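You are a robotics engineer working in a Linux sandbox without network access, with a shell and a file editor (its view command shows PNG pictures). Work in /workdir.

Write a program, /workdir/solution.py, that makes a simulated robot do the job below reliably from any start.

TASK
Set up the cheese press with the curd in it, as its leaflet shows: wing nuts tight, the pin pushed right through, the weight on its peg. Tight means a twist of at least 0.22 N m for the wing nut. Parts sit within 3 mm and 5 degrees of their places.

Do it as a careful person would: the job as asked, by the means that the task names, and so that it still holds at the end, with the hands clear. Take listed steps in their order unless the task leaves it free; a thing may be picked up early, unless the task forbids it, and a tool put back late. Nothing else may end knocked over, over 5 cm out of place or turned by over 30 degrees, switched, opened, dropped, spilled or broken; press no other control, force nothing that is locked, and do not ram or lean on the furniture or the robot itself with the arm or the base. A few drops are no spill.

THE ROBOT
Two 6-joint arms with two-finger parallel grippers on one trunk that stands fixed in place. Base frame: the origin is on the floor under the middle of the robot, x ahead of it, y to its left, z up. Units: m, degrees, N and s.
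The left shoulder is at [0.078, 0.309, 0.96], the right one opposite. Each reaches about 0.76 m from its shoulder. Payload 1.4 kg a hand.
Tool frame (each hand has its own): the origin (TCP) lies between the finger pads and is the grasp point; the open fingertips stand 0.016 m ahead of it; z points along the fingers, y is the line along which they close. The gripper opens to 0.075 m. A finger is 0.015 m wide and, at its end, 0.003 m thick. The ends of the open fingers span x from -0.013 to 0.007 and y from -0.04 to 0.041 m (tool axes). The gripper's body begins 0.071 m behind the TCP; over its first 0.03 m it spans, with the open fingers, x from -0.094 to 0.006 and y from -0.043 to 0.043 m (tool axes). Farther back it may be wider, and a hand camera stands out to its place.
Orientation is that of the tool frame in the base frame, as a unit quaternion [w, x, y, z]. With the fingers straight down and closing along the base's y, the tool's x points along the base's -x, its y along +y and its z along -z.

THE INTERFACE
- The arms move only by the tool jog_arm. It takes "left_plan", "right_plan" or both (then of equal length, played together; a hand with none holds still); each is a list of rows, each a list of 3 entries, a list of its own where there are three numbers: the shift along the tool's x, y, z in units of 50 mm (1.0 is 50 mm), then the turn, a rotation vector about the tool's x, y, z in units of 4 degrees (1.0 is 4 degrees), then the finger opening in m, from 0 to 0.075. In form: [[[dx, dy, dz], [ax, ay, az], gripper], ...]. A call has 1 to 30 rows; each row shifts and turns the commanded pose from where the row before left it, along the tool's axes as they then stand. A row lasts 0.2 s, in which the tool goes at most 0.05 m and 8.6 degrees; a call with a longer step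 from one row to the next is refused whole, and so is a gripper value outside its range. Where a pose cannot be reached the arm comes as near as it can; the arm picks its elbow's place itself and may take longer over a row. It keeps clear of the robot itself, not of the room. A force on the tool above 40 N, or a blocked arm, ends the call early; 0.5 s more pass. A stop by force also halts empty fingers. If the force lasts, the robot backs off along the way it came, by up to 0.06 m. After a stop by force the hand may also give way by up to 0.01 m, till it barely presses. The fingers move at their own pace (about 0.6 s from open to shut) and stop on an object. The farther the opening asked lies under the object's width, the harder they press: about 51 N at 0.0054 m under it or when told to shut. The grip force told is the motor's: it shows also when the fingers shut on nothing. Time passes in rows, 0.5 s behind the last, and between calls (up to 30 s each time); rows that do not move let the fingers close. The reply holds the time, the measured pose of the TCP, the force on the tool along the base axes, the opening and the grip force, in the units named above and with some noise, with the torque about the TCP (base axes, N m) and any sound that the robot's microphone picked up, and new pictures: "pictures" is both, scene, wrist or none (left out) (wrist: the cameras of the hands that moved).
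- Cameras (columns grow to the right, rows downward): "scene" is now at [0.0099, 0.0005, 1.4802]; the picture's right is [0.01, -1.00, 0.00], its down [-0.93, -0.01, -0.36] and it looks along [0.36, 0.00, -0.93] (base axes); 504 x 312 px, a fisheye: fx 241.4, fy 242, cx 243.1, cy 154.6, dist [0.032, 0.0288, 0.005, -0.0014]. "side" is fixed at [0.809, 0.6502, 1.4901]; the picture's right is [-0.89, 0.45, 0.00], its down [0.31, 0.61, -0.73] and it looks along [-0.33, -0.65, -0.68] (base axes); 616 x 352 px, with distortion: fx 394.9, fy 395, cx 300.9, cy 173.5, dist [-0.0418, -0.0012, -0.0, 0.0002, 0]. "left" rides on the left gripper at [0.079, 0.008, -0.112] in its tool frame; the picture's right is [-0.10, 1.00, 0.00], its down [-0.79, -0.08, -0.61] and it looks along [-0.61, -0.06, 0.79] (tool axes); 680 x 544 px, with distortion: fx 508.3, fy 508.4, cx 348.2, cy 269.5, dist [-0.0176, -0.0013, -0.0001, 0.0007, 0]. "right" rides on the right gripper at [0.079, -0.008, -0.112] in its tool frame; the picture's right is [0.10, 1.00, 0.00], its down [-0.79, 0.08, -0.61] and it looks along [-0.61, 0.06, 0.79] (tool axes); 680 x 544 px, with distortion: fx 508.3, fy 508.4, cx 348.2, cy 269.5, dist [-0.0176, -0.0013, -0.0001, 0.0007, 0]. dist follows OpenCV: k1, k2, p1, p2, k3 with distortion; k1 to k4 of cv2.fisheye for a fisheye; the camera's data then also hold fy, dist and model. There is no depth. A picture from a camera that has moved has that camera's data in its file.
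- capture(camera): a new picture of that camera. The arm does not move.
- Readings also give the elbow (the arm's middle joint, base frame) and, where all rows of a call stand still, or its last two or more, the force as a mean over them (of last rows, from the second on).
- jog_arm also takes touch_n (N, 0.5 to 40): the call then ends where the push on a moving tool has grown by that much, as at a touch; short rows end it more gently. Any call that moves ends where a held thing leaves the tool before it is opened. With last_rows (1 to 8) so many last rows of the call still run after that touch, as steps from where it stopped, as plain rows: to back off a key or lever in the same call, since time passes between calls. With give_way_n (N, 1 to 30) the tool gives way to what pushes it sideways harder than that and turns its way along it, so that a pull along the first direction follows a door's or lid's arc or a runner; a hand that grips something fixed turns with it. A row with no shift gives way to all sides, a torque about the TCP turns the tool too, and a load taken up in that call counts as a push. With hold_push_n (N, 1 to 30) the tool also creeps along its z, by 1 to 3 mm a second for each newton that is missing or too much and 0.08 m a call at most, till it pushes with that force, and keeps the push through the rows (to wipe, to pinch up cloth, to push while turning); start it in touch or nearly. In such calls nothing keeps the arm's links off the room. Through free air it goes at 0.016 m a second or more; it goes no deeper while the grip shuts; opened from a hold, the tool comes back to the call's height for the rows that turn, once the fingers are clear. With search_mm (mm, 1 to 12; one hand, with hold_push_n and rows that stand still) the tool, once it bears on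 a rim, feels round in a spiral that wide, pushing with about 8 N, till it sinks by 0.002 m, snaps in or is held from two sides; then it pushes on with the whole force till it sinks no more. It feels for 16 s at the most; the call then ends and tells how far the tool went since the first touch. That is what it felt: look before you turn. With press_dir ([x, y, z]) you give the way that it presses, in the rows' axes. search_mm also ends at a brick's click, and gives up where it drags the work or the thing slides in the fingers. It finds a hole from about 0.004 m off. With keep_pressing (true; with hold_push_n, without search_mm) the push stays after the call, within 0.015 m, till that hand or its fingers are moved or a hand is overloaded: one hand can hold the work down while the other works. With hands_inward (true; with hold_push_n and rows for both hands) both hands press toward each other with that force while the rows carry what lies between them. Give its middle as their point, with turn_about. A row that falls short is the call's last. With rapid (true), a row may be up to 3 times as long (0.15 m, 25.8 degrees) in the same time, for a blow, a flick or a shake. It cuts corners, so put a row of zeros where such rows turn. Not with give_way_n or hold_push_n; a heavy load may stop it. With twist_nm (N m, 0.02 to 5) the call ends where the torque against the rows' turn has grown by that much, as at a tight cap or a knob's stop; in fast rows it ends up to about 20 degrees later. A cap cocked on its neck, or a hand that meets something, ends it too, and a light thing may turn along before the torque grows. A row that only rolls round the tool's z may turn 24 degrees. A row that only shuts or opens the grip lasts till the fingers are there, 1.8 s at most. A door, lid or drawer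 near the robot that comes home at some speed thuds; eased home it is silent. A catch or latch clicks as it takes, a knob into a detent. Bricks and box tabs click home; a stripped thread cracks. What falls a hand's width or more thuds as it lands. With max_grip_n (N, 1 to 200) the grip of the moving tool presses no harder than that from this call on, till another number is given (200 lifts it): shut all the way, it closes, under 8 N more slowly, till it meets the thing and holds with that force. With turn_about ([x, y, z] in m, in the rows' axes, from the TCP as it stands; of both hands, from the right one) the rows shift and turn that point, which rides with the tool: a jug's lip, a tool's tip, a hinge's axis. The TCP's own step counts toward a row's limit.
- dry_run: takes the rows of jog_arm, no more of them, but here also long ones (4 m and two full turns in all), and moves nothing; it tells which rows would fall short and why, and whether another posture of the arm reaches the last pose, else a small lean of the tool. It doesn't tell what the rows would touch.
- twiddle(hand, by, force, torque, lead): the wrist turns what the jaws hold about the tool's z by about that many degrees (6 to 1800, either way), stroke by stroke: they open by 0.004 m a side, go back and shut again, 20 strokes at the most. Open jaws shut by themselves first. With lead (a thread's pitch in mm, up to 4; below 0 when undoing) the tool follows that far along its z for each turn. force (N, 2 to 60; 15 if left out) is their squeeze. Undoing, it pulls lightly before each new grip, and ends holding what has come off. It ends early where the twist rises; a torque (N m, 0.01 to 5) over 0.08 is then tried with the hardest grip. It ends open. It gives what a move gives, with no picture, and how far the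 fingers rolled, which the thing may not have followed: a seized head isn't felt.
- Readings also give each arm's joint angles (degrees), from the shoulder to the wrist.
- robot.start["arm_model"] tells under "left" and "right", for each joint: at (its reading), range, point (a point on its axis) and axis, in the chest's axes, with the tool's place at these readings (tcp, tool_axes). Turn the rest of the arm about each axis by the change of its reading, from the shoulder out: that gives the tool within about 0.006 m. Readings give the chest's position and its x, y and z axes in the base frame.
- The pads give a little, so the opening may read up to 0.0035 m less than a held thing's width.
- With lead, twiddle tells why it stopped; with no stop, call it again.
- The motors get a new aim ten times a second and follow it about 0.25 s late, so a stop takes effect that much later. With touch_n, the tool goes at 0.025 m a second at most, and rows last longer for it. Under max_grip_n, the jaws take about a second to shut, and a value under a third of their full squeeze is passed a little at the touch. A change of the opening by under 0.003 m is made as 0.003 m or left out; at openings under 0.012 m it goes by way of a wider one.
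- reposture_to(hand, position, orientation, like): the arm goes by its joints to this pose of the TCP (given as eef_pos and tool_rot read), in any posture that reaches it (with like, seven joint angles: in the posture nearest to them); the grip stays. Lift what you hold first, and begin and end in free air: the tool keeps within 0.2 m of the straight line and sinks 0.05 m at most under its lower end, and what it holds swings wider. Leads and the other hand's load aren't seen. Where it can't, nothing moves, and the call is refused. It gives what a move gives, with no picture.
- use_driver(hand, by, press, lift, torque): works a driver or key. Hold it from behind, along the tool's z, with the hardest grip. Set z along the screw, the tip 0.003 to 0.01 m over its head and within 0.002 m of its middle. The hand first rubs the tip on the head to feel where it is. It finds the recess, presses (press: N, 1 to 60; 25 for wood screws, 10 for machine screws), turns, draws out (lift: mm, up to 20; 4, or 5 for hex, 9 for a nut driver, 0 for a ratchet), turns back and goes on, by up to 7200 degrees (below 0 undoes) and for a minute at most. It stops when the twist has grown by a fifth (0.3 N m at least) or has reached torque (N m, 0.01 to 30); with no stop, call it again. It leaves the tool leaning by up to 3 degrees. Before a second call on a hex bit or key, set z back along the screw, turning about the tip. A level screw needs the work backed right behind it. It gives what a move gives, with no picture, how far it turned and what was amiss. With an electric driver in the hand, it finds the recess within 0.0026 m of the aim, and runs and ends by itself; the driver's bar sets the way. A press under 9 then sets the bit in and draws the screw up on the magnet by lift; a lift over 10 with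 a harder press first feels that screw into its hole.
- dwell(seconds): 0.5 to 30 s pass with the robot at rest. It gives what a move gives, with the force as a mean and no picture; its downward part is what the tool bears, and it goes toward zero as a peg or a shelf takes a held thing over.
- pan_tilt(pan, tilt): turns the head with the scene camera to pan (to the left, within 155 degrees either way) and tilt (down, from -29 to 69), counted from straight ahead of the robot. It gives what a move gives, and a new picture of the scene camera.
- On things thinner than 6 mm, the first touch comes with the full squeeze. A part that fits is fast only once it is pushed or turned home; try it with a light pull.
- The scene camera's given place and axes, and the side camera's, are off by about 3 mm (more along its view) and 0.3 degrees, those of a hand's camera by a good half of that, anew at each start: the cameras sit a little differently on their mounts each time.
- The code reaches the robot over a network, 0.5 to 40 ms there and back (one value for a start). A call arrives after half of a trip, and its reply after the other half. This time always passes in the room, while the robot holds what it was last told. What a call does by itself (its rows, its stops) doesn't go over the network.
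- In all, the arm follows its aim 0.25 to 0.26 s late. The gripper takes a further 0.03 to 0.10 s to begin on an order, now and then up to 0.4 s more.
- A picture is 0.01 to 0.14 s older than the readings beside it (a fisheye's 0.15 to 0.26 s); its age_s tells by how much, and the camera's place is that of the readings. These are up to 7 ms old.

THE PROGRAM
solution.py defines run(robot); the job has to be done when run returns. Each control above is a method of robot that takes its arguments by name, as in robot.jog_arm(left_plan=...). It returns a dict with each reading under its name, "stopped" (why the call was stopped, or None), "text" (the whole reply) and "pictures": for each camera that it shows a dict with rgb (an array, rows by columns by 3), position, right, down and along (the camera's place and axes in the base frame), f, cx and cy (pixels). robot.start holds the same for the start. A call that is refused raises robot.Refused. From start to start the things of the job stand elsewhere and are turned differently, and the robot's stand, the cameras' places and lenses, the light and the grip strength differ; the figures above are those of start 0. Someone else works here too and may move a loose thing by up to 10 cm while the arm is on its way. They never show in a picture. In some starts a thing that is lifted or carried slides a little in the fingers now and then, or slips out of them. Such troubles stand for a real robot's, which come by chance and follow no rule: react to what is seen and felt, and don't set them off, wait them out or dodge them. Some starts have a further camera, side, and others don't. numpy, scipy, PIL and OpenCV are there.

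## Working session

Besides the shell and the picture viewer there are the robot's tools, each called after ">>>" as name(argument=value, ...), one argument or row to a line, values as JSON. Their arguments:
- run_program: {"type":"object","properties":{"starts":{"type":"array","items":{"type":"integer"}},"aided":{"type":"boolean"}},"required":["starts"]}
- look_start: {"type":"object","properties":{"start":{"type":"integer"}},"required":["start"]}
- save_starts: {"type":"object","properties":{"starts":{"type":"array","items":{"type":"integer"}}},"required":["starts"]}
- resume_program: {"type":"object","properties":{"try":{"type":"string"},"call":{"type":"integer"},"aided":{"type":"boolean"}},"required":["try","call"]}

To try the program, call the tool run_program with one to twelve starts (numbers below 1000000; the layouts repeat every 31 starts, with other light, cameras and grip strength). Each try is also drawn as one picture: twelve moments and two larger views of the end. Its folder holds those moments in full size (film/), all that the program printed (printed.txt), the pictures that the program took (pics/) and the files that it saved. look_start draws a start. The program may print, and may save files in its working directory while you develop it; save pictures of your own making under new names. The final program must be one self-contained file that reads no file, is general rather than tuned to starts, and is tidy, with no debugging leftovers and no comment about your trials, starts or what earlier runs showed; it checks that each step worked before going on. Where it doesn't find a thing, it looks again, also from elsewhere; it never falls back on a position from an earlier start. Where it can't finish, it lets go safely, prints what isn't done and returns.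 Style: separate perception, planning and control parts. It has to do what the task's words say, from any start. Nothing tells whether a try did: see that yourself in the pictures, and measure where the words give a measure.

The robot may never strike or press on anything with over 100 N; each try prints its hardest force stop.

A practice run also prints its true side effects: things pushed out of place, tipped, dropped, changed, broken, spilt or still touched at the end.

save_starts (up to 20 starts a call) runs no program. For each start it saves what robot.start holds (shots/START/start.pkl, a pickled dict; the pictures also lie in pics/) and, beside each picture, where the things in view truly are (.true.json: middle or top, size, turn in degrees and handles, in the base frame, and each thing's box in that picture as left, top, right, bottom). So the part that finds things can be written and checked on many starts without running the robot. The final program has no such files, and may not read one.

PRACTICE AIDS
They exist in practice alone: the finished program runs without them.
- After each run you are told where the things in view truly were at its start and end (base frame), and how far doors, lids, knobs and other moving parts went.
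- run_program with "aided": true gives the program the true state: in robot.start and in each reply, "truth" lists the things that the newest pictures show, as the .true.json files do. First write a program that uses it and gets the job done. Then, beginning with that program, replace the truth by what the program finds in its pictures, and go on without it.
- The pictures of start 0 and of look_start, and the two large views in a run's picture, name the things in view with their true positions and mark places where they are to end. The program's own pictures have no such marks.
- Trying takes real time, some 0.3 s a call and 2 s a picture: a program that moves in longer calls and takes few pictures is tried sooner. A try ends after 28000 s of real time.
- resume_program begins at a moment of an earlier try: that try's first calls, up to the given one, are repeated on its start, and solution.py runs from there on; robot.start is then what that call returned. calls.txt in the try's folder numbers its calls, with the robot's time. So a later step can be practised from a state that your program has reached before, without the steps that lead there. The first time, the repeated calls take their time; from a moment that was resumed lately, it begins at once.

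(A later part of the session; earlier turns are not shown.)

```bash
cd /workdir && kill -- -$(cat /tmp/bash_jobs.1000/31c35a14ba8a/pid) 2>/dev/null; export OMP_NUM_THREADS=1 OPENBLAS_NUM_THREADS=1; cat tmp/two.sh; (SHOW='!!,NO VIEW,plan,drag,rake' LAY="28 29 3 7" tmp/two.sh dev/dry.py > tmp/d1.txt 2>&1 &) ; awk 'length>125 {print FILENAME": "FNR": "length}' src/*.py; awk 'length>120' src/*.py | wc -l; cat > tmp/unused.py <<'EOF'
import ast,collections,re
s=open('/workdir/dev/lib.py').read(); t=ast.parse(s)
words=collections.Counter(re.findall(r'[A-Za-z_]\w*', re.sub(r'""".*?"""','',s,flags=re.S)))
for n in ast.walk(t):
    names=[]
    if isinstance(n,(ast.FunctionDef,ast.ClassDef)): names=[n.name]
    if isinstance(n,ast.Name) and isinstance(n.ctx,ast.Store): names=[n.id]
    if isinstance(n,ast.Attribute) and isinstance(n.ctx,ast.Store): names=[n.attr]
    if isinstance(n,ast.alias): names=[n.asname or n.name]
    for k in names:
        if words[k]<2 and k not in('run',): print('unused',k,n.lineno)
for f in ast.walk(t):
    if isinstance(f,ast.FunctionDef):
        loads={n.id for n in ast.walk(f) if isinstance(n,ast.Name) and isinstance(n.ctx,ast.Load)}
        stores={n.id for n in ast.walk(f) if isinstance(n,ast.Name) and isinstance(n.ctx,ast.Store)}|{a.arg for a in f.args.args}
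        u=stores-loads-{'_','self'}
        if u: print('local',f.name,f.lineno,u)
EOF
python tmp/unused.py
```

```text
#!/bin/bash
# two.sh SCRIPT [PATTERN]: run over all cached layouts on 2 CPUs
export OMP_NUM_THREADS=1 OPENBLAS_NUM_THREADS=1; cd /workdir
f() { for s in "$@"; do echo "${P//@/$s}"; done; }; P=${2:-@}
L=(${LAY:-$(ls tmp/j | grep survey | sed 's/.*start//' | sort -n)}); n=$(( (${#L[@]} + 1) / 2 ))
python $1 $(f ${L[@]:0:$n}) > tmp/o1.txt 2>&1 & python $1 $(f ${L[@]:$n}) > tmp/o2.txt 2>&1; wait; cat tmp/o1.txt tmp/o2.txt
src/26_scene.py: 177: 129
src/50_space.py: 24: 126
src/52_moves.py: 34: 129
src/52_moves.py: 35: 130
src/52_moves.py: 68: 128
src/52_moves.py: 513: 126
src/52_moves.py: 586: 129
src/52_moves.py: 610: 144
src/80_hands.py: 308: 132
34
local stations 143 {'step'}
local edges 230 {'step'}
local stations 233 {'step'}
local skin 236 {'step'}
local pose 648 {'postures'}
```

```bash
cd /workdir && cat src/00_head.py src/10_parts.py
```

```text
"""Sets up the cheese press as its leaflet shows.

The file has five parts: geometry (shapes of the parts and of the robot), perception (where things
are), planning (how to take and place them), control (moving the arms) and the job itself.
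Poses are 4x4 matrices; lengths are metres unless a table of sizes says millimetres.
"""
import contextlib
import functools
import itertools

import cv2
import numpy as np
from scipy.sparse.csgraph import dijkstra
from scipy.spatial import ConvexHull
from scipy.spatial.distance import cdist
from scipy.spatial.transform import Rotation

MM = 0.001
DEG = np.pi / 180
X, Y, Z = np.eye(3)
HANDS = ("left", "right")


class Trouble(Exception):
    """A step did not work out."""


def other_than(hand):
    return HANDS[hand == "left"]


# ======================================================================================
# Geometry
# ======================================================================================

def norm(v):
    return np.sqrt(np.sum(np.square(v), axis=-1))


def unit(v):
    return np.asarray(v) / np.maximum(norm(v), 1e-12)[..., None]


def rotation(vector):
    vector = np.asarray(vector, float)
    return Rotation.from_rotvec(vector.reshape(-1, 3)).as_matrix().reshape(vector.shape + (3,))


def rotation_vector(matrix):
    return Rotation.from_matrix(matrix[..., :3, :3]).as_rotvec()


def pose_of(matrix=np.eye(3), place=(0, 0, 0)):
    matrix, place = np.asarray(matrix, float), np.asarray(place, float)
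    out = np.zeros(np.broadcast_shapes(matrix.shape[:-2], place.shape[:-1]) + (4, 4))
    out[..., :3, :3], out[..., :3, 3], out[..., 3, 3] = matrix, place, 1
    return out


def shift(vector):
    return pose_of(place=vector)


def turn(vector, about=(0, 0, 0)):
    matrix, about = rotation(vector), np.asarray(about, float)
    return pose_of(matrix, about - (matrix @ about[..., None])[..., 0])


def inverse(pose):
    back = np.swapaxes(pose[..., :3, :3], -1, -2)
    return pose_of(back, -(back @ pose[..., :3, 3:])[..., 0])


def spin(pose, vectors):
    return vectors @ np.swapaxes(pose[..., :3, :3], -1, -2)


def carry(pose, points):
    points = np.asarray(points, float)
    return spin(pose, points) + (pose[..., None, :3, 3] if points.ndim > 1 else pose[..., :3, 3])


def angle_between(a, b):
    return np.arccos(np.clip(np.sum(unit(a) * unit(b), axis=-1), -1, 1))


def align(a, b):
    """The least rotation vector that turns direction a into direction b."""
    return unit(np.cross(a, b)) * angle_between(a, b)[..., None]


def between(first, last, shares):
    """Poses on the straight way from one to another."""
    shares = np.asarray(shares)[:, None]
    turns = rotation(shares * rotation_vector(last @ inverse(first)))
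    return pose_of(turns @ first[:3, :3], first[:3, 3] + shares * (last - first)[:3, 3])


def spaced(low, high, step):
    """Middles of the equal pieces, about step long, from low to high."""
    count = max(1, int(round(abs(high - low) / step)))
    return low + (high - low) * (np.arange(count) + 0.5) / count


def thinned(points, step):
    return points[np.unique(np.round(points / step), axis=0, return_index=True)[1]]


def grid(*axes):
    return np.array(list(itertools.product(*axes)), float)


class Hull:
    """A convex solid, given by its corners and the radius of its edges in millimetres."""

    def __init__(self, corners, stuff=None, soft=0.3):
        self.corners, self.stuff, self.soft = np.array(corners, float) * MM, stuff, soft * MM
        self.hull = ConvexHull(self.corners)
        self.planes = np.unique(self.hull.equations.round(7), axis=0)

    def distance(self, points):
        beyond = points @ self.planes[:, :3].T + self.planes[:, 3]
        return beyond.max(axis=-1)

    def crossed(self, start, ray, grow):
        """Whether the stretches from start to start + ray pass through the solid."""
        room = grow - (start @ self.planes[:, :3].T + self.planes[:, 3])
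        rate = ray @ self.planes[:, :3].T + 1e-12
        reach = room / rate
        return np.where(rate < 0, reach, 0).max(axis=1) < np.where(rate > 0, reach, 1).min(axis=1).clip(max=1)

    def edges(self, step):
        """Rows of point, tangent and the normals of the two faces that meet there."""
        hull, rows = self.hull, []
        for i, corners in enumerate(hull.simplices):
            for k, j in enumerate(hull.neighbors[i]):
                first, second = hull.equations[i, :3], hull.equations[j, :3]
                if i < j and first @ second < 0.999:
                    a, b = self.corners[np.delete(corners, k)]
                    rows += [[a + (b - a) * t, unit(b - a), first, second] for t in spaced(0, 1, step / norm(b - a))]
        return rows

    def stations(self, step):
        return []

    def skin(self, step):
        """Rows of point and normal, spread over the faces."""
        rows = []
        for plane in self.planes:
            normal = plane[:3]
            face = self.corners[np.abs(self.corners @ normal + plane[3]) < 1e-6]
            u = unit(np.cross(normal, Z if abs(normal[2]) < 0.9 else X))
            v = np.cross(normal, u)
            flat = grid(*(spaced((face @ w).min(), (face @ w).max(), step) for w in (u, v)))
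            points = flat @ [u, v] - plane[3] * normal
            rows += [[p, normal] for p in points[self.distance(points) < 1e-6]]
        return rows


class Tube:
    """A round solid with an optional bore, in millimetres, from low to high along its axis."""

    def __init__(self, diameter, low, high, stuff=None, bore=0, at=(0, 0, 0), axis=Z, soft=0.3):
        self.radius, self.bore, self.low, self.high = diameter / 2 * MM, bore / 2 * MM, low * MM, high * MM
        self.at, self.axis, self.stuff, self.soft = np.array(at, float) * MM, axis, stuff, soft * MM
        rim = self.spokes(self.radius, self.radius / 2) * self.radius
        self.corners = np.vstack([self.at + rim + axis * h for h in (self.low, self.high)])

    def spokes(self, radius, step):
        angles = spaced(0, 2 * np.pi, min(step / radius, 30 * DEG))[:, None]
        return np.cos(angles) * np.roll(self.axis, 1) + np.sin(angles) * np.roll(self.axis, 2)

    def distance(self, points):
        points = points - self.at
        height = points @ self.axis
        out = np.sqrt(np.maximum(np.sum(points * points, axis=-1) - height * height, 0))
        across = np.maximum(out - self.radius, self.bore - out) if self.bore else out - self.radius
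        along = np.maximum(self.low - height, height - self.high)
        return np.where((across > 0) & (along > 0), np.hypot(across, along), np.maximum(across, along))

    def crossed(self, start, ray, grow):
        start = start - self.at
        height, climb = start @ self.axis, ray @ self.axis + 1e-12
        ends = np.array([self.low - grow - height, self.high + grow - height]) / climb
        first, last = ends.min(axis=0).clip(min=0), ends.max(axis=0).clip(max=1)
        start, ray = start - height[:, None] * self.axis, ray - climb[:, None] * self.axis
        nearest = np.clip(-np.sum(start * ray, axis=1) / (np.sum(ray * ray, axis=1) + 1e-12), first, last)
        out = [norm(start + ray * t[:, None]) for t in (first, nearest, last)]
        hollow = np.maximum(out[0], out[2]) < self.bore - grow if self.bore else False
        return (first < last) & (out[1] < self.radius + grow) & ~np.asarray(hollow)

    def circles(self, radius, facing, step):
        return [[self.at + spoke * radius + self.axis * height, np.cross(self.axis, spoke), self.axis * side,
                 spoke * facing]
                for height, side in ((self.low, -1), (self.high, 1)) for spoke in self.spokes(radius, step)]

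    def edges(self, step):
        return self.circles(self.radius, 1, step) + (self.circles(self.bore, -1, step) if self.bore else [])

    def stations(self, step):
        """Rows of a point on the axis, the axis and the signed radius, for the two outlines."""
        return [np.r_[self.at + self.axis * h, self.axis, self.radius * side]
                for h in spaced(self.low + self.soft, self.high - self.soft, step) for side in (1, -1)]

    def skin(self, step):
        rows = [[self.at + spoke * radius + self.axis * h, spoke * facing]
                for radius, facing in ((self.radius, 1), (self.bore, -1)) if radius > step * (facing < 0)
                for h in spaced(self.low, self.high, step) for spoke in self.spokes(radius, step)]
        return rows + [[self.at + spoke * radius + self.axis * height, self.axis * side]
                       for height, side in ((self.low, -1), (self.high, 1))
                       for radius in spaced(self.bore, self.radius, step) for spoke in self.spokes(radius, step)]


class Ball:
    """A ball, in millimetres."""

    WAYS = unit(grid([-1, 0, 1], [-1, 0, 1], [-1, 0, 1])[:13])

    def __init__(self, diameter, at, stuff=None):
        self.radius, self.at, self.stuff, self.soft = diameter / 2 * MM, np.array(at) * MM, stuff, 0
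        self.corners = self.at + self.radius * np.vstack(both(self.WAYS))

    def distance(self, points):
        return norm(points - self.at) - self.radius

    def crossed(self, start, ray, grow):
        share = np.clip(np.sum((self.at - start) * ray, axis=1) / np.sum(ray * ray, axis=1), 0, 1)
        return self.distance(start + ray * share[:, None]) < grow

    def edges(self, step):
        return []

    def stations(self, step):
        return [np.r_[self.at, way, radius] for way in self.WAYS for radius in both(self.radius)]

    def skin(self, step):
        return []


def box(x, y, z, stuff=None, soft=0.3):
    return Hull(grid(x, y, z), stuff, soft)


def both(half):
    return -half, half


class Shape:
    """Solids and the holes through them, with the edges and surface points that pictures show.

    Marks are small spots of another stuff that tell which way round the shape lies. A shiny shape
    has its stuff's colour only where it faces up.
    """

    def __init__(self, solids, holes=(), step=4, marks=(), shiny=False):
        self.solids, self.shiny, self.step, step = solids, shiny, step * MM, step * MM
        self.marks = [(np.array(point) * MM, stuff) for point, stuff in marks]
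        self.corners = np.vstack([s.corners for s in solids])
        self.bounds = np.array([self.corners.min(axis=0), self.corners.max(axis=0)])
        self.middle = self.bounds.mean(axis=0)
        self.reach = norm(self.corners - self.middle).max()
        edges = [(row, s.soft) for s in solids for row in s.edges(step)]
        edges += [(row[:3] + row[2:3], 0) for hole in holes for row in hole.circles(hole.radius, -1, step / 2)]
        rows, softs = np.array([row for row, _ in edges]), np.array([soft for _, soft in edges])
        beside = rows[:, :1] + 0.3 * MM * (np.array([[1, 1], [1, -1], [-1, 1]]) @ rows[:, 2:])
        bare = self.distance(beside).min(axis=1) > -0.1 * MM
        self.edges, self.softs = rows[bare], softs[bare]
        self.stations = np.array([row for s in solids for row in s.stations(step)]).reshape(-1, 7)
        skin = [(row, s.stuff) for s in solids for row in s.skin(1.5 * step)]
        rows, stuffs = np.array([row for row, _ in skin]), np.array([stuff for _, stuff in skin])
        bare = self.distance(rows[:, 0] + MM * rows[:, 1]) > 0.5 * MM
        for hole in holes:
            bare &= hole.distance(rows[:, 0]) > MM
        self.skin, self.stuff = rows[bare], solids[0].stuff
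        self.tinted = self.skin[stuffs[bare] == self.stuff]
        self.points = np.vstack([self.edges[:, 0], self.skin[:, 0]])
        self.sparse = thinned(self.points, 12 * MM)

    def distance(self, points):
        return np.min([s.distance(points) for s in self.solids], axis=0)

    def crossed(self, start, ray, grow):
        t = np.clip(np.sum((self.middle - start) * ray, axis=1) / np.sum(ray * ray, axis=1), 0, 1)
        near = norm(start + ray * t[:, None] - self.middle) < self.reach + grow
        if near.any():
            near[near] = np.any([s.crossed(start[near], ray[near], grow) for s in self.solids], axis=0)
        return near


# ---- The parts. Sizes in millimetres; z is up as a part sits in the press. ----

TABLE_TOP = 0.74
DECK = 28
PRESS_AXIS = -36
ROD_SPAN = 88
RODS = (PRESS_AXIS - ROD_SPAN, PRESS_AXIS + ROD_SPAN)
ROD_TOP = 155
FEET = grid(both(130), both(48), [0])
STUDS = grid(both(38.9), both(38.9)) + (PRESS_AXIS, 0)
PIVOT = (-35, 50.4)
LEVER_HOLE = (-103, 11)
LEVER_PEG = 97
BRIDGE_TOP = DECK + 92 + 16
THREAD = 7
PITCH = 1.25


def wing(side):
    outline = ((7, 2.8), (10.4, 2.8), (18.2, 13.3), (16.7, 17.8), (11.4, 17.1), (7, 10))
    return Hull([(side * x, y, z) for x, z in outline for y in both(1.7)], "brass", soft=1)


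SHAPES = {
    "board": Shape([box(both(160), both(130), (0, 10), "green", soft=2)], step=10),
    "holder": Shape([box(both(14), both(14), (0, 16), "pale")], [Tube(15, 0, 16)], step=3),
    "base": Shape([box(both(150), both(65), (4, DECK), "pale", soft=2)]
                  + [Tube(8, DECK, ROD_TOP, at=(x, 0, 0), soft=1) for x in RODS]
                  + [Ball(8.2, (x, y, DECK + 2.8)) for x, y in STUDS] + [Tube(8, 0, 4, at=foot) for foot in FEET], step=5,
                  marks=[((x, y, DECK + 4), "red") for x, y in STUDS] + [((x, 0, ROD_TOP - 5), "grey") for x in RODS]),
    "dish": Shape([Tube(100, 0, 18, "grey", bore=95), Tube(95, 0, 4, "grey"), Tube(73, 4, 8, "grey", bore=69)],
                  step=6),
    "mould": Shape([Tube(67, 0, 52, "grey", bore=59.8), Tube(60, 0, 3, "grey")], step=5),
    "curd": Shape([Tube(54, 0, 40, "grey", soft=3)]),
    "follower": Shape([Tube(58, 0, 12, "red", soft=0.8), Tube(28, 12, 26, "red", soft=0.8)]),
    "pillar": Shape([Tube(25.7, 0, 92, "red", bore=9.2)], step=3),
    "bridge": Shape([box(both(104), both(19), (0, 16), "pale")]
                    + [box((PIVOT[0] - 11, PIVOT[0] + 11), (7.6 * s, 15.5 * s), (16, 61), "pale") for s in (1, -1)],
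                    [Tube(d, 0, 16, at=(x, 0, 0)) for x, d in ((-ROD_SPAN, 9), (0, 14.8), (ROD_SPAN, 9))]
                    + [Tube(6.4, *ends, at=(PIVOT[0], 0, PIVOT[1]), axis=Y) for ends in ((-15.5, -7.6), (7.6, 15.5))]),
    "nut": Shape([Tube(16.9, 0, 11, "brass", bore=8.4), wing(1), wing(-1)], step=2),
    "plunger": Shape([Tube(13.8, 0, 45, "grey"), Tube(22, 45, 54.8, "grey"), Tube(16, 54.8, 58, "grey")], step=2.5,
                     shiny=True),
    "lever": Shape([box(both(115), both(7), (0, 22), "red"), Tube(8, 22, 38, at=(LEVER_PEG, 0, 0))],
                   [Tube(6.4, -7, 7, at=(LEVER_HOLE[0], 0, LEVER_HOLE[1]), axis=Y)],
                   marks=[((LEVER_PEG, 0, 37), "grey")]),
    "pin": Shape([Hull([(9.3 * np.cos(a), 9.3 * np.sin(a), z) for a in np.arange(6) * 60 * DEG for z in (0, 18)],
                       "brass", 0.6), Tube(6, -37, 0, "brass", soft=1)], step=2.5),
    "weight": Shape([Tube(44, 0, 28, "dark", bore=9.2, soft=0.8)], step=3),
}

LEAFLET = Hull([(x, y, z) for x, z in ((-3, 0), (80, 280), (220, 0)) for y in both(230)])

COUNTS = {"base": 1, "dish": 1, "mould": 1, "curd": 1, "lever": 1, "bridge": 1, "follower": 1, "pillar": 2,
          "weight": 1, "pin": 1, "nut": 2, "holder": 1, "plunger": 1}
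FLAT = ("board", "base", "holder")
ROUND = ("dish", "mould", "curd", "follower", "pillar", "plunger", "weight")
EITHER_END = ("curd", "pillar", "weight")
FLIPS = {"base": [Z], "bridge": [Z], "lever": [0 * X, X, Y, Z], "nut": [X, -X],
         **dict.fromkeys(("dish", "mould", "follower", "plunger", "pin"), [X])}

# The ways in which a part can lie, the usual one first: its own direction that then points down.
RESTS = {"dish": [-Z, Z], "mould": [-Z, X, Z], "curd": [-Z, X], "follower": [-Z, Z, X + Z], "pillar": [-Z, X],
         "bridge": [-Z, Y, -Y], "nut": [-Z, Y, Y - Z, Z], "plunger": [-Z, X - 0.08 * Z, Z],
         "lever": [-Z, Y, -Y, Y - Z, -Y - Z],
         "pin": [Y, Z], "weight": [-Z, X], "board": [-Z], "base": [-Z], "holder": [-Z]}


def squashed_curd(width):
    """The curd's shape between fingers that close along its y."""
    rim = Tube(54, 0, 40).spokes(27, 6) * [27.5, np.clip(width / 2 / MM, 20, 27), 0]
    return Shape([Hull(np.vstack([rim + Z * 2, rim + Z * 40]), "grey", 3)])


def symmetries(kind):
    """The turns that leave a part looking the same."""
    count = 24 if kind in ROUND else {"pin": 6, "holder": 4, "nut": 2, "board": 2}.get(kind, 1)
    turns = turn(Z * np.linspace(0, 2 * np.pi, count, endpoint=False)[:, None])
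    return np.vstack([turns, turns @ turn(X * np.pi, SHAPES[kind].middle)]) if kind in EITHER_END else turns


def resting(kind, down):
    """The part's pose with that direction down, its middle over the origin and its foot at height nought."""
    shape = SHAPES[kind]
    pose = turn(align(down, -Z) if down[2] < 1 or down[0] else X * np.pi) @ shift(-shape.middle)
    return shift(-Z * carry(pose, shape.corners)[:, 2].min()) @ pose


# ---- The hand, in its tool frame, and the robot's trunk. ----

WIDE_OPEN = 0.075
FINGERTIP = 0.016


def finger(side):
    """A finger whose pad lies in the plane y = 0."""
    cuts = ((16, -3, 0, 2.5), (-14, -31, 0.5, 6.5), (-58, -80, 2.5, 24.6))
    rings = [grid((back, 7.5), (side * inner, side * outer), [z]) for z, back, inner, outer in cuts]
    return Shape([Hull(np.vstack(pair)) for pair in zip(rings, rings[1:])], step=5)


FINGERS = {side: finger(side) for side in (1, -1)}
PALM = Shape([box((-95, 7), both(43), (-86, -58)), Tube(58, -185, -86, at=(-44, 0, 0)),
              box((-15, 70), both(12), (-116, -104)), box((61, 97), both(26), (-128, -91))], step=8)
TRUNK = [box((-80, 165), both(420), (790, 872)), box((-110, 130), both(130), (0, 790)), Tube(90, 872, 1500, at=(-40, 0, 0))]
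HAND_BALLS = MM * np.array([(0, 0, 0, 22), (-20, 0, -35, 42), *grid((-72, -18), both(20), [-72], [36]),
                            (-44, 0, -115, 38), (-44, 0, -160, 38), (30, 0, -110, 22), (79, 0, -110, 36)])


def hand_bodies(tool, gap):
    return [(PALM, tool)] + [(FINGERS[side], tool @ shift(Y * side * gap / 2)) for side in FINGERS]


def tool_axes(yaw, pitch, lean=0):
    """Fingers down, then leaned to the left, swung ahead by pitch and turned about the vertical."""
    yaw, pitch, lean = (np.asarray(angle, float)[..., None] for angle in (yaw, pitch, lean))
    return rotation(yaw * Z) @ rotation(-pitch * Y) @ rotation(lean * X) @ np.diag([-1.0, 1, -1])
```

```bash
cd /workdir && awk 'length>120 {print substr(FILENAME,5,2)":"FNR":"$0}' src/*.py
```

```text
10:30:                  + [Ball(8.2, (x, y, DECK + 2.8)) for x, y in STUDS] + [Tube(8, 0, 4, at=foot) for foot in FEET], step=5,
10:106:TRUNK = [box((-80, 165), both(420), (790, 872)), box((-110, 130), both(130), (0, 790)), Tube(90, 872, 1500, at=(-40, 0, 0))]
22:223:        return np.max(self.clear * np.exp(-0.5 * ((self.offsets - moved[..., None]) / 1.3) ** 2), axis=-1) @ self.weights
24:57:        areas = np.maximum(-np.sum(points * spin(poses, skin[:, 1]), axis=-1), 0) / np.maximum(points[..., 2], 0.05) ** 3
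26:147:        """Fits a held part to the press with an earlier view from another side; what that adds is put down to the arm."""
26:177:                    if norm(off_by(np.array(tried), start)).min() > 0.7 and (found := fit_from(start, (6, 3)))[0] > score + 0.03:
50:24:        self.bodies = [(t.shape, t.pose(postures), 0.7 if t.topples() else self.nearer if t in close or t.kind in FLAT else 1)
50:71:                 for up, back, swing in ((0.05, 0, 0), (0.1, 0.03, 0), (0.1, 0, 20), (0.17, 0.06, 15), (0.24, 0.08, 30))]
50:73:        found = np.vstack([self.chain.solve(np.array(tools)), np.r_[joints[0], np.array([15, 75, 55, 90]) * DEG, joints[5]]])
52:34:    return [Pinch((LEVER_PEG, 0, 31), rotation(Z * yaw * DEG) @ X, 8, bite, cost + abs(yaw) / 40 + extra, exact=False, lean=lean)
52:35:            for yaw in (0, -30, 30, -60, 60, 90) for bite, extra, lean in ((6, 0, 90), (3, 0.5, 30), (0.5, 1, 60), (-1.5, 2, 45))]
52:68:    + [Pinch((LEVER_PEG, 0, 32), rotation(Z * yaw * DEG) @ X, 8, 2.5, 5, 6, exact=False, lean=90) for yaw in range(-30, 31, 15)]
52:206:        costs = pick_costs(Space(scene, hand, postures, [part], scene.press()), part.pose() @ turns, tools, pinch.opening)
52:259:    return (PinGoal if seat.kind == "pin" else Goal)(poses.reshape(-1, 4, 4), way * (seat.depth + 0.015 - seat.drops[0]),
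52:316:        self.trim = self.trim / 2 + spin(self.host.pose(), np.cross(self.seat.way, rng.normal(0, 0.3 * MM, 3)) - miss / 3)
52:319:        """The part is let go: it stays about where it is held, but straight and, unless it is the pin, down on its seat."""
52:440:        best, turns = np.argsort(costs)[:45 if self.kind in ROUND else 150], self.turns[::2 if self.kind in ROUND else 1]
52:473:        self.space, self.others = (Space(scene, self.hand, postures, without, scene.things) for without in ([], [thing]))
52:512:                options.append((Take(cost, self.hand, RAKE, inverse(self.thing.pose()) @ tools[np.argmin(costs)]), pull))
52:513:        return min((option for option in options if option[0].cost < np.inf), key=lambda option: option[0].cost, default=None)
52:552:            options.append((Take((worst[best] + 8) / angles[best], take.hand, take.pinch, take.take, flip), angles[best]))
52:586:        beyond = [*rods.T - 0.42, np.abs(norm(pin - self.arms[pusher]) - 0.425) - 0.12, norm(peg - self.arms[1 - pusher]) - 0.65]
52:610:            free = (self.gaps(poses, things) > (least if count > 1 else least - 0.002)) & (self.footing(poses) > min(0.014, self.footing(pose)))
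52:620:        swings = turn(np.outer([0, 0.4, 0.8, 1.2], rotation_vector(after @ inverse(first))), carry(first, X * rod)) @ first
70:121:        self.aim = joints - self.limb.bend(joints - self.joints() + self.posture.read, self.play) - self.posture.error.value
70:175:        forces = push * way + sideways[:, None] * (rotation(way * np.arange(len(sideways))[:, None] * 60 * DEG) @ across)
70:228:                                              orientation=[w, x, y, z], like=np.insert(arm.command / DEG, 2, 0).tolist()))
80:21:        probes, ends, detours = hand_probes(arm.opening or arm.gap, self.scene.held(arm.hand)), (arm.joints(), joints), []
80:192:        """Eases the grip, opens the fingers a little and draws them back; what is to fall straight is let go at once."""
80:308:            self.rig.haul(arm, shift(-side * 0.003) @ tool(), shift(side * 0.004) @ tool(), 1.3 * side + seat.push * stroke.way, MM)
80:373:        tool = shift(Z * (carry(curd.pose(), take.pinch.point) - carry(tool, hand_probes(arm.opening)).min(axis=0))) @ tool
80:515:        nut.assume(nut.local() @ shift(-Z * turned * PITCH * MM / (2 * np.pi)) @ turn(-Z * turned), ON_THREAD, nut.parent)
90:82:            for thing in sorted(set(self.scene.all(kind)) & set(self.scene.loose()), key=lambda t: norm(t.middle() - place)):
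90:195:            take, = Mover(self.scene, self.hands.parked(), pin).takes(pin.pose()[None], goal_of(seat, pin.parent.pose()))
```

```bash
cd /workdir && sed -n 219,224p src/22_view.py; sed -n 52,60p src/24_search.py; cat > tmp/e2.py <<'EOF'
import sys; sys.path.insert(0,'/workdir/dev')
from ed import sub
sub('10',''' for x, y in STUDS] + [Tube(8, 0, 4, at=foot) for foot in FEET], step=5,''',''' for x, y in STUDS]
                  + [Tube(8, 0, 4, at=foot) for foot in FEET], step=5,''')
sub('10','''(0, 790)), Tube(90, 872''','''(0, 790)),
         Tube(90, 872''')
sub('22','''        return np.max(self.clear * np.exp(-0.5 * ((self.offsets - moved[..., None]) / 1.3) ** 2), axis=-1) @ self.weights''',
'''        nearness = np.exp(-0.5 * ((self.offsets - moved[..., None]) / 1.3) ** 2)
        return np.max(self.clear * nearness, axis=-1) @ self.weights''')
sub('24','''        areas = np.maximum(-np.sum(points * spin(poses, skin[:, 1]), axis=-1), 0) / np.maximum(points[..., 2], 0.05) ** 3''',
'''        areas = (np.maximum(-np.sum(points * spin(poses, skin[:, 1]), axis=-1), 0)
                 / np.maximum(points[..., 2], 0.05) ** 3)''')
sub('26','''"""Fits a held part to the press with an earlier view from another side; what that adds is put down to the arm."""''',
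'''"""Fits a held part to the press with an earlier view from another side; the change is put down to the arm."""''')
sub('26','''                    if norm(off_by(np.array(tried), start)).min() > 0.7 and (found := fit_from(start, (6, 3)))[0] > score + 0.03:
''','''                    untried = norm(off_by(np.array(tried), start)).min() > 0.7
                    if untried and (found := fit_from(start, (6, 3)))[0] > score + 0.03:
''')
sub('50','''        self.bodies = [(t.shape, t.pose(postures), 0.7 if t.topples()''','''        self.bodies = [(t.shape, t.pose(postures),
                        0.7 if t.topples()''')
sub('50','''        tools = [shift(Z * up + inward * back) @ turn(np.cross(Z, inward) * swing * DEG, tool[:3, 3]) @ tool
                 for up, back, swing in ((0.05, 0, 0), (0.1, 0.03, 0), (0.1, 0, 20), (0.17, 0.06, 15), (0.24, 0.08, 30))]
''','''        ways = (0.05, 0, 0), (0.1, 0.03, 0), (0.1, 0, 20), (0.17, 0.06, 15), (0.24, 0.08, 30)
        tools = [shift(Z * up + inward * back) @ turn(np.cross(Z, inward) * swing * DEG, tool[:3, 3]) @ tool
                 for up, back, swing in ways]
''')
sub('50','''        found = np.vstack([self.chain.solve(np.array(tools)), np.r_[joints[0], np.array([15, 75, 55, 90]) * DEG, joints[5]]])
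''','''        raised = np.r_[joints[0], np.array([15, 75, 55, 90]) * DEG, joints[5]]
        found = np.vstack([self.chain.solve(np.array(tools)), raised])
''')
sub('52','''def peg_pinches(cost):
    return [Pinch((LEVER_PEG, 0, 31), rotation(Z * yaw * DEG) @ X, 8, bite, cost + abs(yaw) / 40 + extra, exact=False, lean=lean)
            for yaw in (0, -30, 30, -60, 60, 90) for bite, extra, lean in ((6, 0, 90), (3, 0.5, 30), (0.5, 1, 60), (-1.5, 2, 45))]
''','''def yawed(direction, degrees):
    return rotation(Z * degrees * DEG) @ direction


def peg_pinches(cost):
    return [Pinch((LEVER_PEG, 0, 31), yawed(X, yaw), 8, bite, cost + abs(yaw) / 40 + extra, exact=False, lean=lean)
            for yaw in (0, -30, 30, -60, 60, 90)
            for bite, extra, lean in ((6, 0, 90), (3, 0.5, 30), (0.5, 1, 60), (-1.5, 2, 45))]
''')
sub('52','''Pinch((LEVER_PEG, 0, 32), rotation(Z * yaw * DEG) @ X,''','''Pinch((LEVER_PEG, 0, 32), yawed(X, yaw),''')
sub('52','''Pinch((0, 0, 7), rotation(Z * yaw * DEG) @ Y,''','''Pinch((0, 0, 7), yawed(Y, yaw),''',2)
sub('52','''        tools = pinch.takes[pinch.clear_of(part.shape)]
        costs = pick_costs(Space(scene, hand, postures, [part], scene.press()), part.pose() @ turns, tools, pinch.opening)
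''','''        space, tools = Space(scene, hand, postures, [part], scene.press()), pinch.takes[pinch.clear_of(part.shape)]
        costs = pick_costs(space, part.pose() @ turns, tools, pinch.opening)
''')
sub('52','''    return (PinGoal if seat.kind == "pin" else Goal)(poses.reshape(-1, 4, 4), way * (seat.depth + 0.015 - seat.drops[0]),
                                                     np.repeat(seat.drops / 0.008, len(seat.turns)), exact=True)
''','''    stroke, costs = way * (seat.depth + 0.015 - seat.drops[0]), np.repeat(seat.drops / 0.008, len(seat.turns))
    return (PinGoal if seat.kind == "pin" else Goal)(poses.reshape(-1, 4, 4), stroke, costs, exact=True)
''')
sub('52','''        self.trim = self.trim / 2 + spin(self.host.pose(), np.cross(self.seat.way, rng.normal(0, 0.3 * MM, 3)) - miss / 3)
''','''        scatter = np.cross(self.seat.way, rng.normal(0, 0.3 * MM, 3))
        self.trim = self.trim / 2 + spin(self.host.pose(), scatter - miss / 3)
''')
sub('52','''"""The part is let go: it stays about where it is held, but straight and, unless it is the pin, down on its seat."""''',
'''"""Once let go, the part stays about where it was held, but straight; all but the pin sink onto their seats."""''')
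sub('52','''        best, turns = np.argsort(costs)[:45 if self.kind in ROUND else 150], self.turns[::2 if self.kind in ROUND else 1]
''','''        count, turns = (45, self.turns[::2]) if self.kind in ROUND else (150, self.turns)
        best = np.argsort(costs)[:count]
''')
sub('52','''        self.space, self.others = (Space(scene, self.hand, postures, without, scene.things) for without in ([], [thing]))
''','''        self.space = Space(scene, self.hand, postures, [], scene.things)
        self.others = Space(scene, self.hand, postures, [thing], scene.things)
''')
sub('52','''        options = []
        for edge in self.edges():
            if (pull''','''        best, least = None, np.inf
        for edge in self.edges():
            if (pull''')
sub('52','''                cost = costs.min() + 100 * norm(self.inward(edge)) - 700 * norm(pull)
                options.append((Take(cost, self.hand, RAKE, inverse(self.thing.pose()) @ tools[np.argmin(costs)]), pull))
        return min((option for option in options if option[0].cost < np.inf), key=lambda option: option[0].cost, default=None)
''','''                if (cost := costs.min() + 100 * norm(self.inward(edge)) - 700 * norm(pull)) < least:
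                    take = Take(cost, self.hand, RAKE, inverse(self.thing.pose()) @ tools[np.argmin(costs)])
                    best, least = (take, pull), cost
        return best
''')
sub('52','''            best = np.argmin((worst + 8) / angles)
            options.append((Take((worst[best] + 8) / angles[best], take.hand, take.pinch, take.take, flip), angles[best]))
''','''            costs = (worst + 8) / angles
            options.append((Take(costs.min(), take.hand, take.pinch, take.take, flip), angles[np.argmin(costs)]))
''')
sub('52','''- 0.425) - 0.12, norm(peg''','''- 0.425) - 0.12,
                  norm(peg''')
sub('52','''            free = (self.gaps(poses, things) > (least if count > 1 else least - 0.002)) & (self.footing(poses) > min(0.014, self.footing(pose)))
''','''            free = ((self.gaps(poses, things) > (least if count > 1 else least - 0.002))
                    & (self.footing(poses) > min(0.014, self.footing(pose))))
''')
sub('52','''        swings = turn(np.outer([0, 0.4, 0.8, 1.2], rotation_vector(after @ inverse(first))), carry(first, X * rod)) @ first
''','''        turns = np.outer([0, 0.4, 0.8, 1.2], rotation_vector(after @ inverse(first)))
        swings = turn(turns, carry(first, X * rod)) @ first
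''')
sub('70','''        self.aim = joints - self.limb.bend(joints - self.joints() + self.posture.read, self.play) - self.posture.error.value
''','''        bend = self.limb.bend(joints - self.joints() + self.posture.read, self.play)
        self.aim = joints - bend - self.posture.error.value
''')
sub('70','''        forces = push * way + sideways[:, None] * (rotation(way * np.arange(len(sideways))[:, None] * 60 * DEG) @ across)
''','''        sides = rotation(way * np.arange(len(sideways))[:, None] * 60 * DEG) @ across
        forces = push * way + sideways[:, None] * sides
''')
sub('70','''        with contextlib.suppress(self.robot.Refused):
            self.note(self.robot.reposture_to(hand=arm.hand, position=arm.command_pose[:3, 3].tolist(),
                                              orientation=[w, x, y, z], like=np.insert(arm.command / DEG, 2, 0).tolist()))
''','''        joints = np.insert(arm.command / DEG, 2, 0)
        with contextlib.suppress(self.robot.Refused):
            self.note(self.robot.reposture_to(hand=arm.hand, position=arm.command_pose[:3, 3].tolist(),
                                              orientation=[w, x, y, z], like=joints.tolist()))
''')
sub('80','''        probes, ends, detours = hand_probes(arm.opening or arm.gap, self.scene.held(arm.hand)), (arm.joints(), joints), []
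''','''        probes, ends = hand_probes(arm.opening or arm.gap, self.scene.held(arm.hand)), (arm.joints(), joints)
''')
sub('80','''        space = self.space(arm, close=[*close, *self.nearby(arm, probes)])
''','''        space, detours = self.space(arm, close=[*close, *self.nearby(arm, probes)]), []
''')
sub('80','''"""Eases the grip, opens the fingers a little and draws them back; what is to fall straight is let go at once."""''',
'''"""Eases the grip, opens the fingers a little and draws them back; what is to fall is let go at once."""''')
sub('80','''        self.rig.stroke(arm, stroke, shift(-side * 0.003) @ tool())
        if seat.cant:
            self.rig.haul(arm, shift(-side * 0.003) @ tool(), shift(side * 0.004) @ tool(), 1.3 * side + seat.push * stroke.way, MM)
''','''        landing = shift(-side * 0.003) @ tool()
        self.rig.stroke(arm, stroke, landing)
        if seat.cant:
            self.rig.haul(arm, landing, shift(side * 0.007) @ landing, 1.3 * side + seat.push * stroke.way, MM)
''')
sub('80','''        tool = shift(Z * (carry(curd.pose(), take.pinch.point) - carry(tool, hand_probes(arm.opening)).min(axis=0))) @ tool
''','''        lowest = carry(tool, hand_probes(arm.opening)).min(axis=0)
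        tool = shift(Z * (carry(curd.pose(), take.pinch.point) - lowest)) @ tool
''')
sub('80','''        nut.assume(nut.local() @ shift(-Z * turned * PITCH * MM / (2 * np.pi)) @ turn(-Z * turned), ON_THREAD, nut.parent)
''','''        sunk = turned * PITCH * MM / (2 * np.pi)
        nut.assume(nut.local() @ shift(-Z * sunk) @ turn(-Z * turned), ON_THREAD, nut.parent)
''')
sub('90','''            for thing in sorted(set(self.scene.all(kind)) & set(self.scene.loose()), key=lambda t: norm(t.middle() - place)):
''','''            loose = [thing for thing in self.scene.loose() if thing.kind == kind]
            for thing in sorted(loose, key=lambda thing: norm(thing.middle() - place)):
''')
sub('90','''            take, = Mover(self.scene, self.hands.parked(), pin).takes(pin.pose()[None], goal_of(seat, pin.parent.pose()))
''','''            mover = Mover(self.scene, self.hands.parked(), pin)
            take, = mover.takes(pin.pose()[None], goal_of(seat, pin.parent.pose()))
''')
EOF
python tmp/e2.py;  awk 'length>120 {print substr(FILENAME,5,2)":"FNR":"$0}' src/*.py; cat tmp/d1.txt | head -3; pgrep -f dry.py
```

```text
        share = weights * self.swell
        return self.rows.T * weights - np.outer(self.rows.T @ share, share) / (share @ self.swell + (0.25 * MM) ** -2)

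    def supported(self, moved):
        return np.max(self.clear * np.exp(-0.5 * ((self.offsets - moved[..., None]) / 1.3) ** 2), axis=-1) @ self.weights

        shown = np.sum((eye - shape.tinted[:, 0]) * shape.tinted[:, 1], axis=1) > 0
        if shape.shiny:
            shown &= spin(self.view.pose() @ poses[0], shape.tinted[:, 1])[:, 2] > 0.2
        skin, share = at_most(shape.tinted[shown], count)
        points = carry(poses, skin[:, 0])
        areas = np.maximum(-np.sum(points * spin(poses, skin[:, 1]), axis=-1), 0) / np.maximum(points[..., 2], 0.05) ** 3
        areas *= share * (1.5 * shape.step * self.view.lens.focal[0]) ** 2
        labels = self.labels.ravel()[self.view.lens.index(points)]
        return np.sum(areas * likeness(shape.stuff)[labels], axis=1), np.sum(areas[0] * (labels[0] != UNKNOWN))
8962
8967
```

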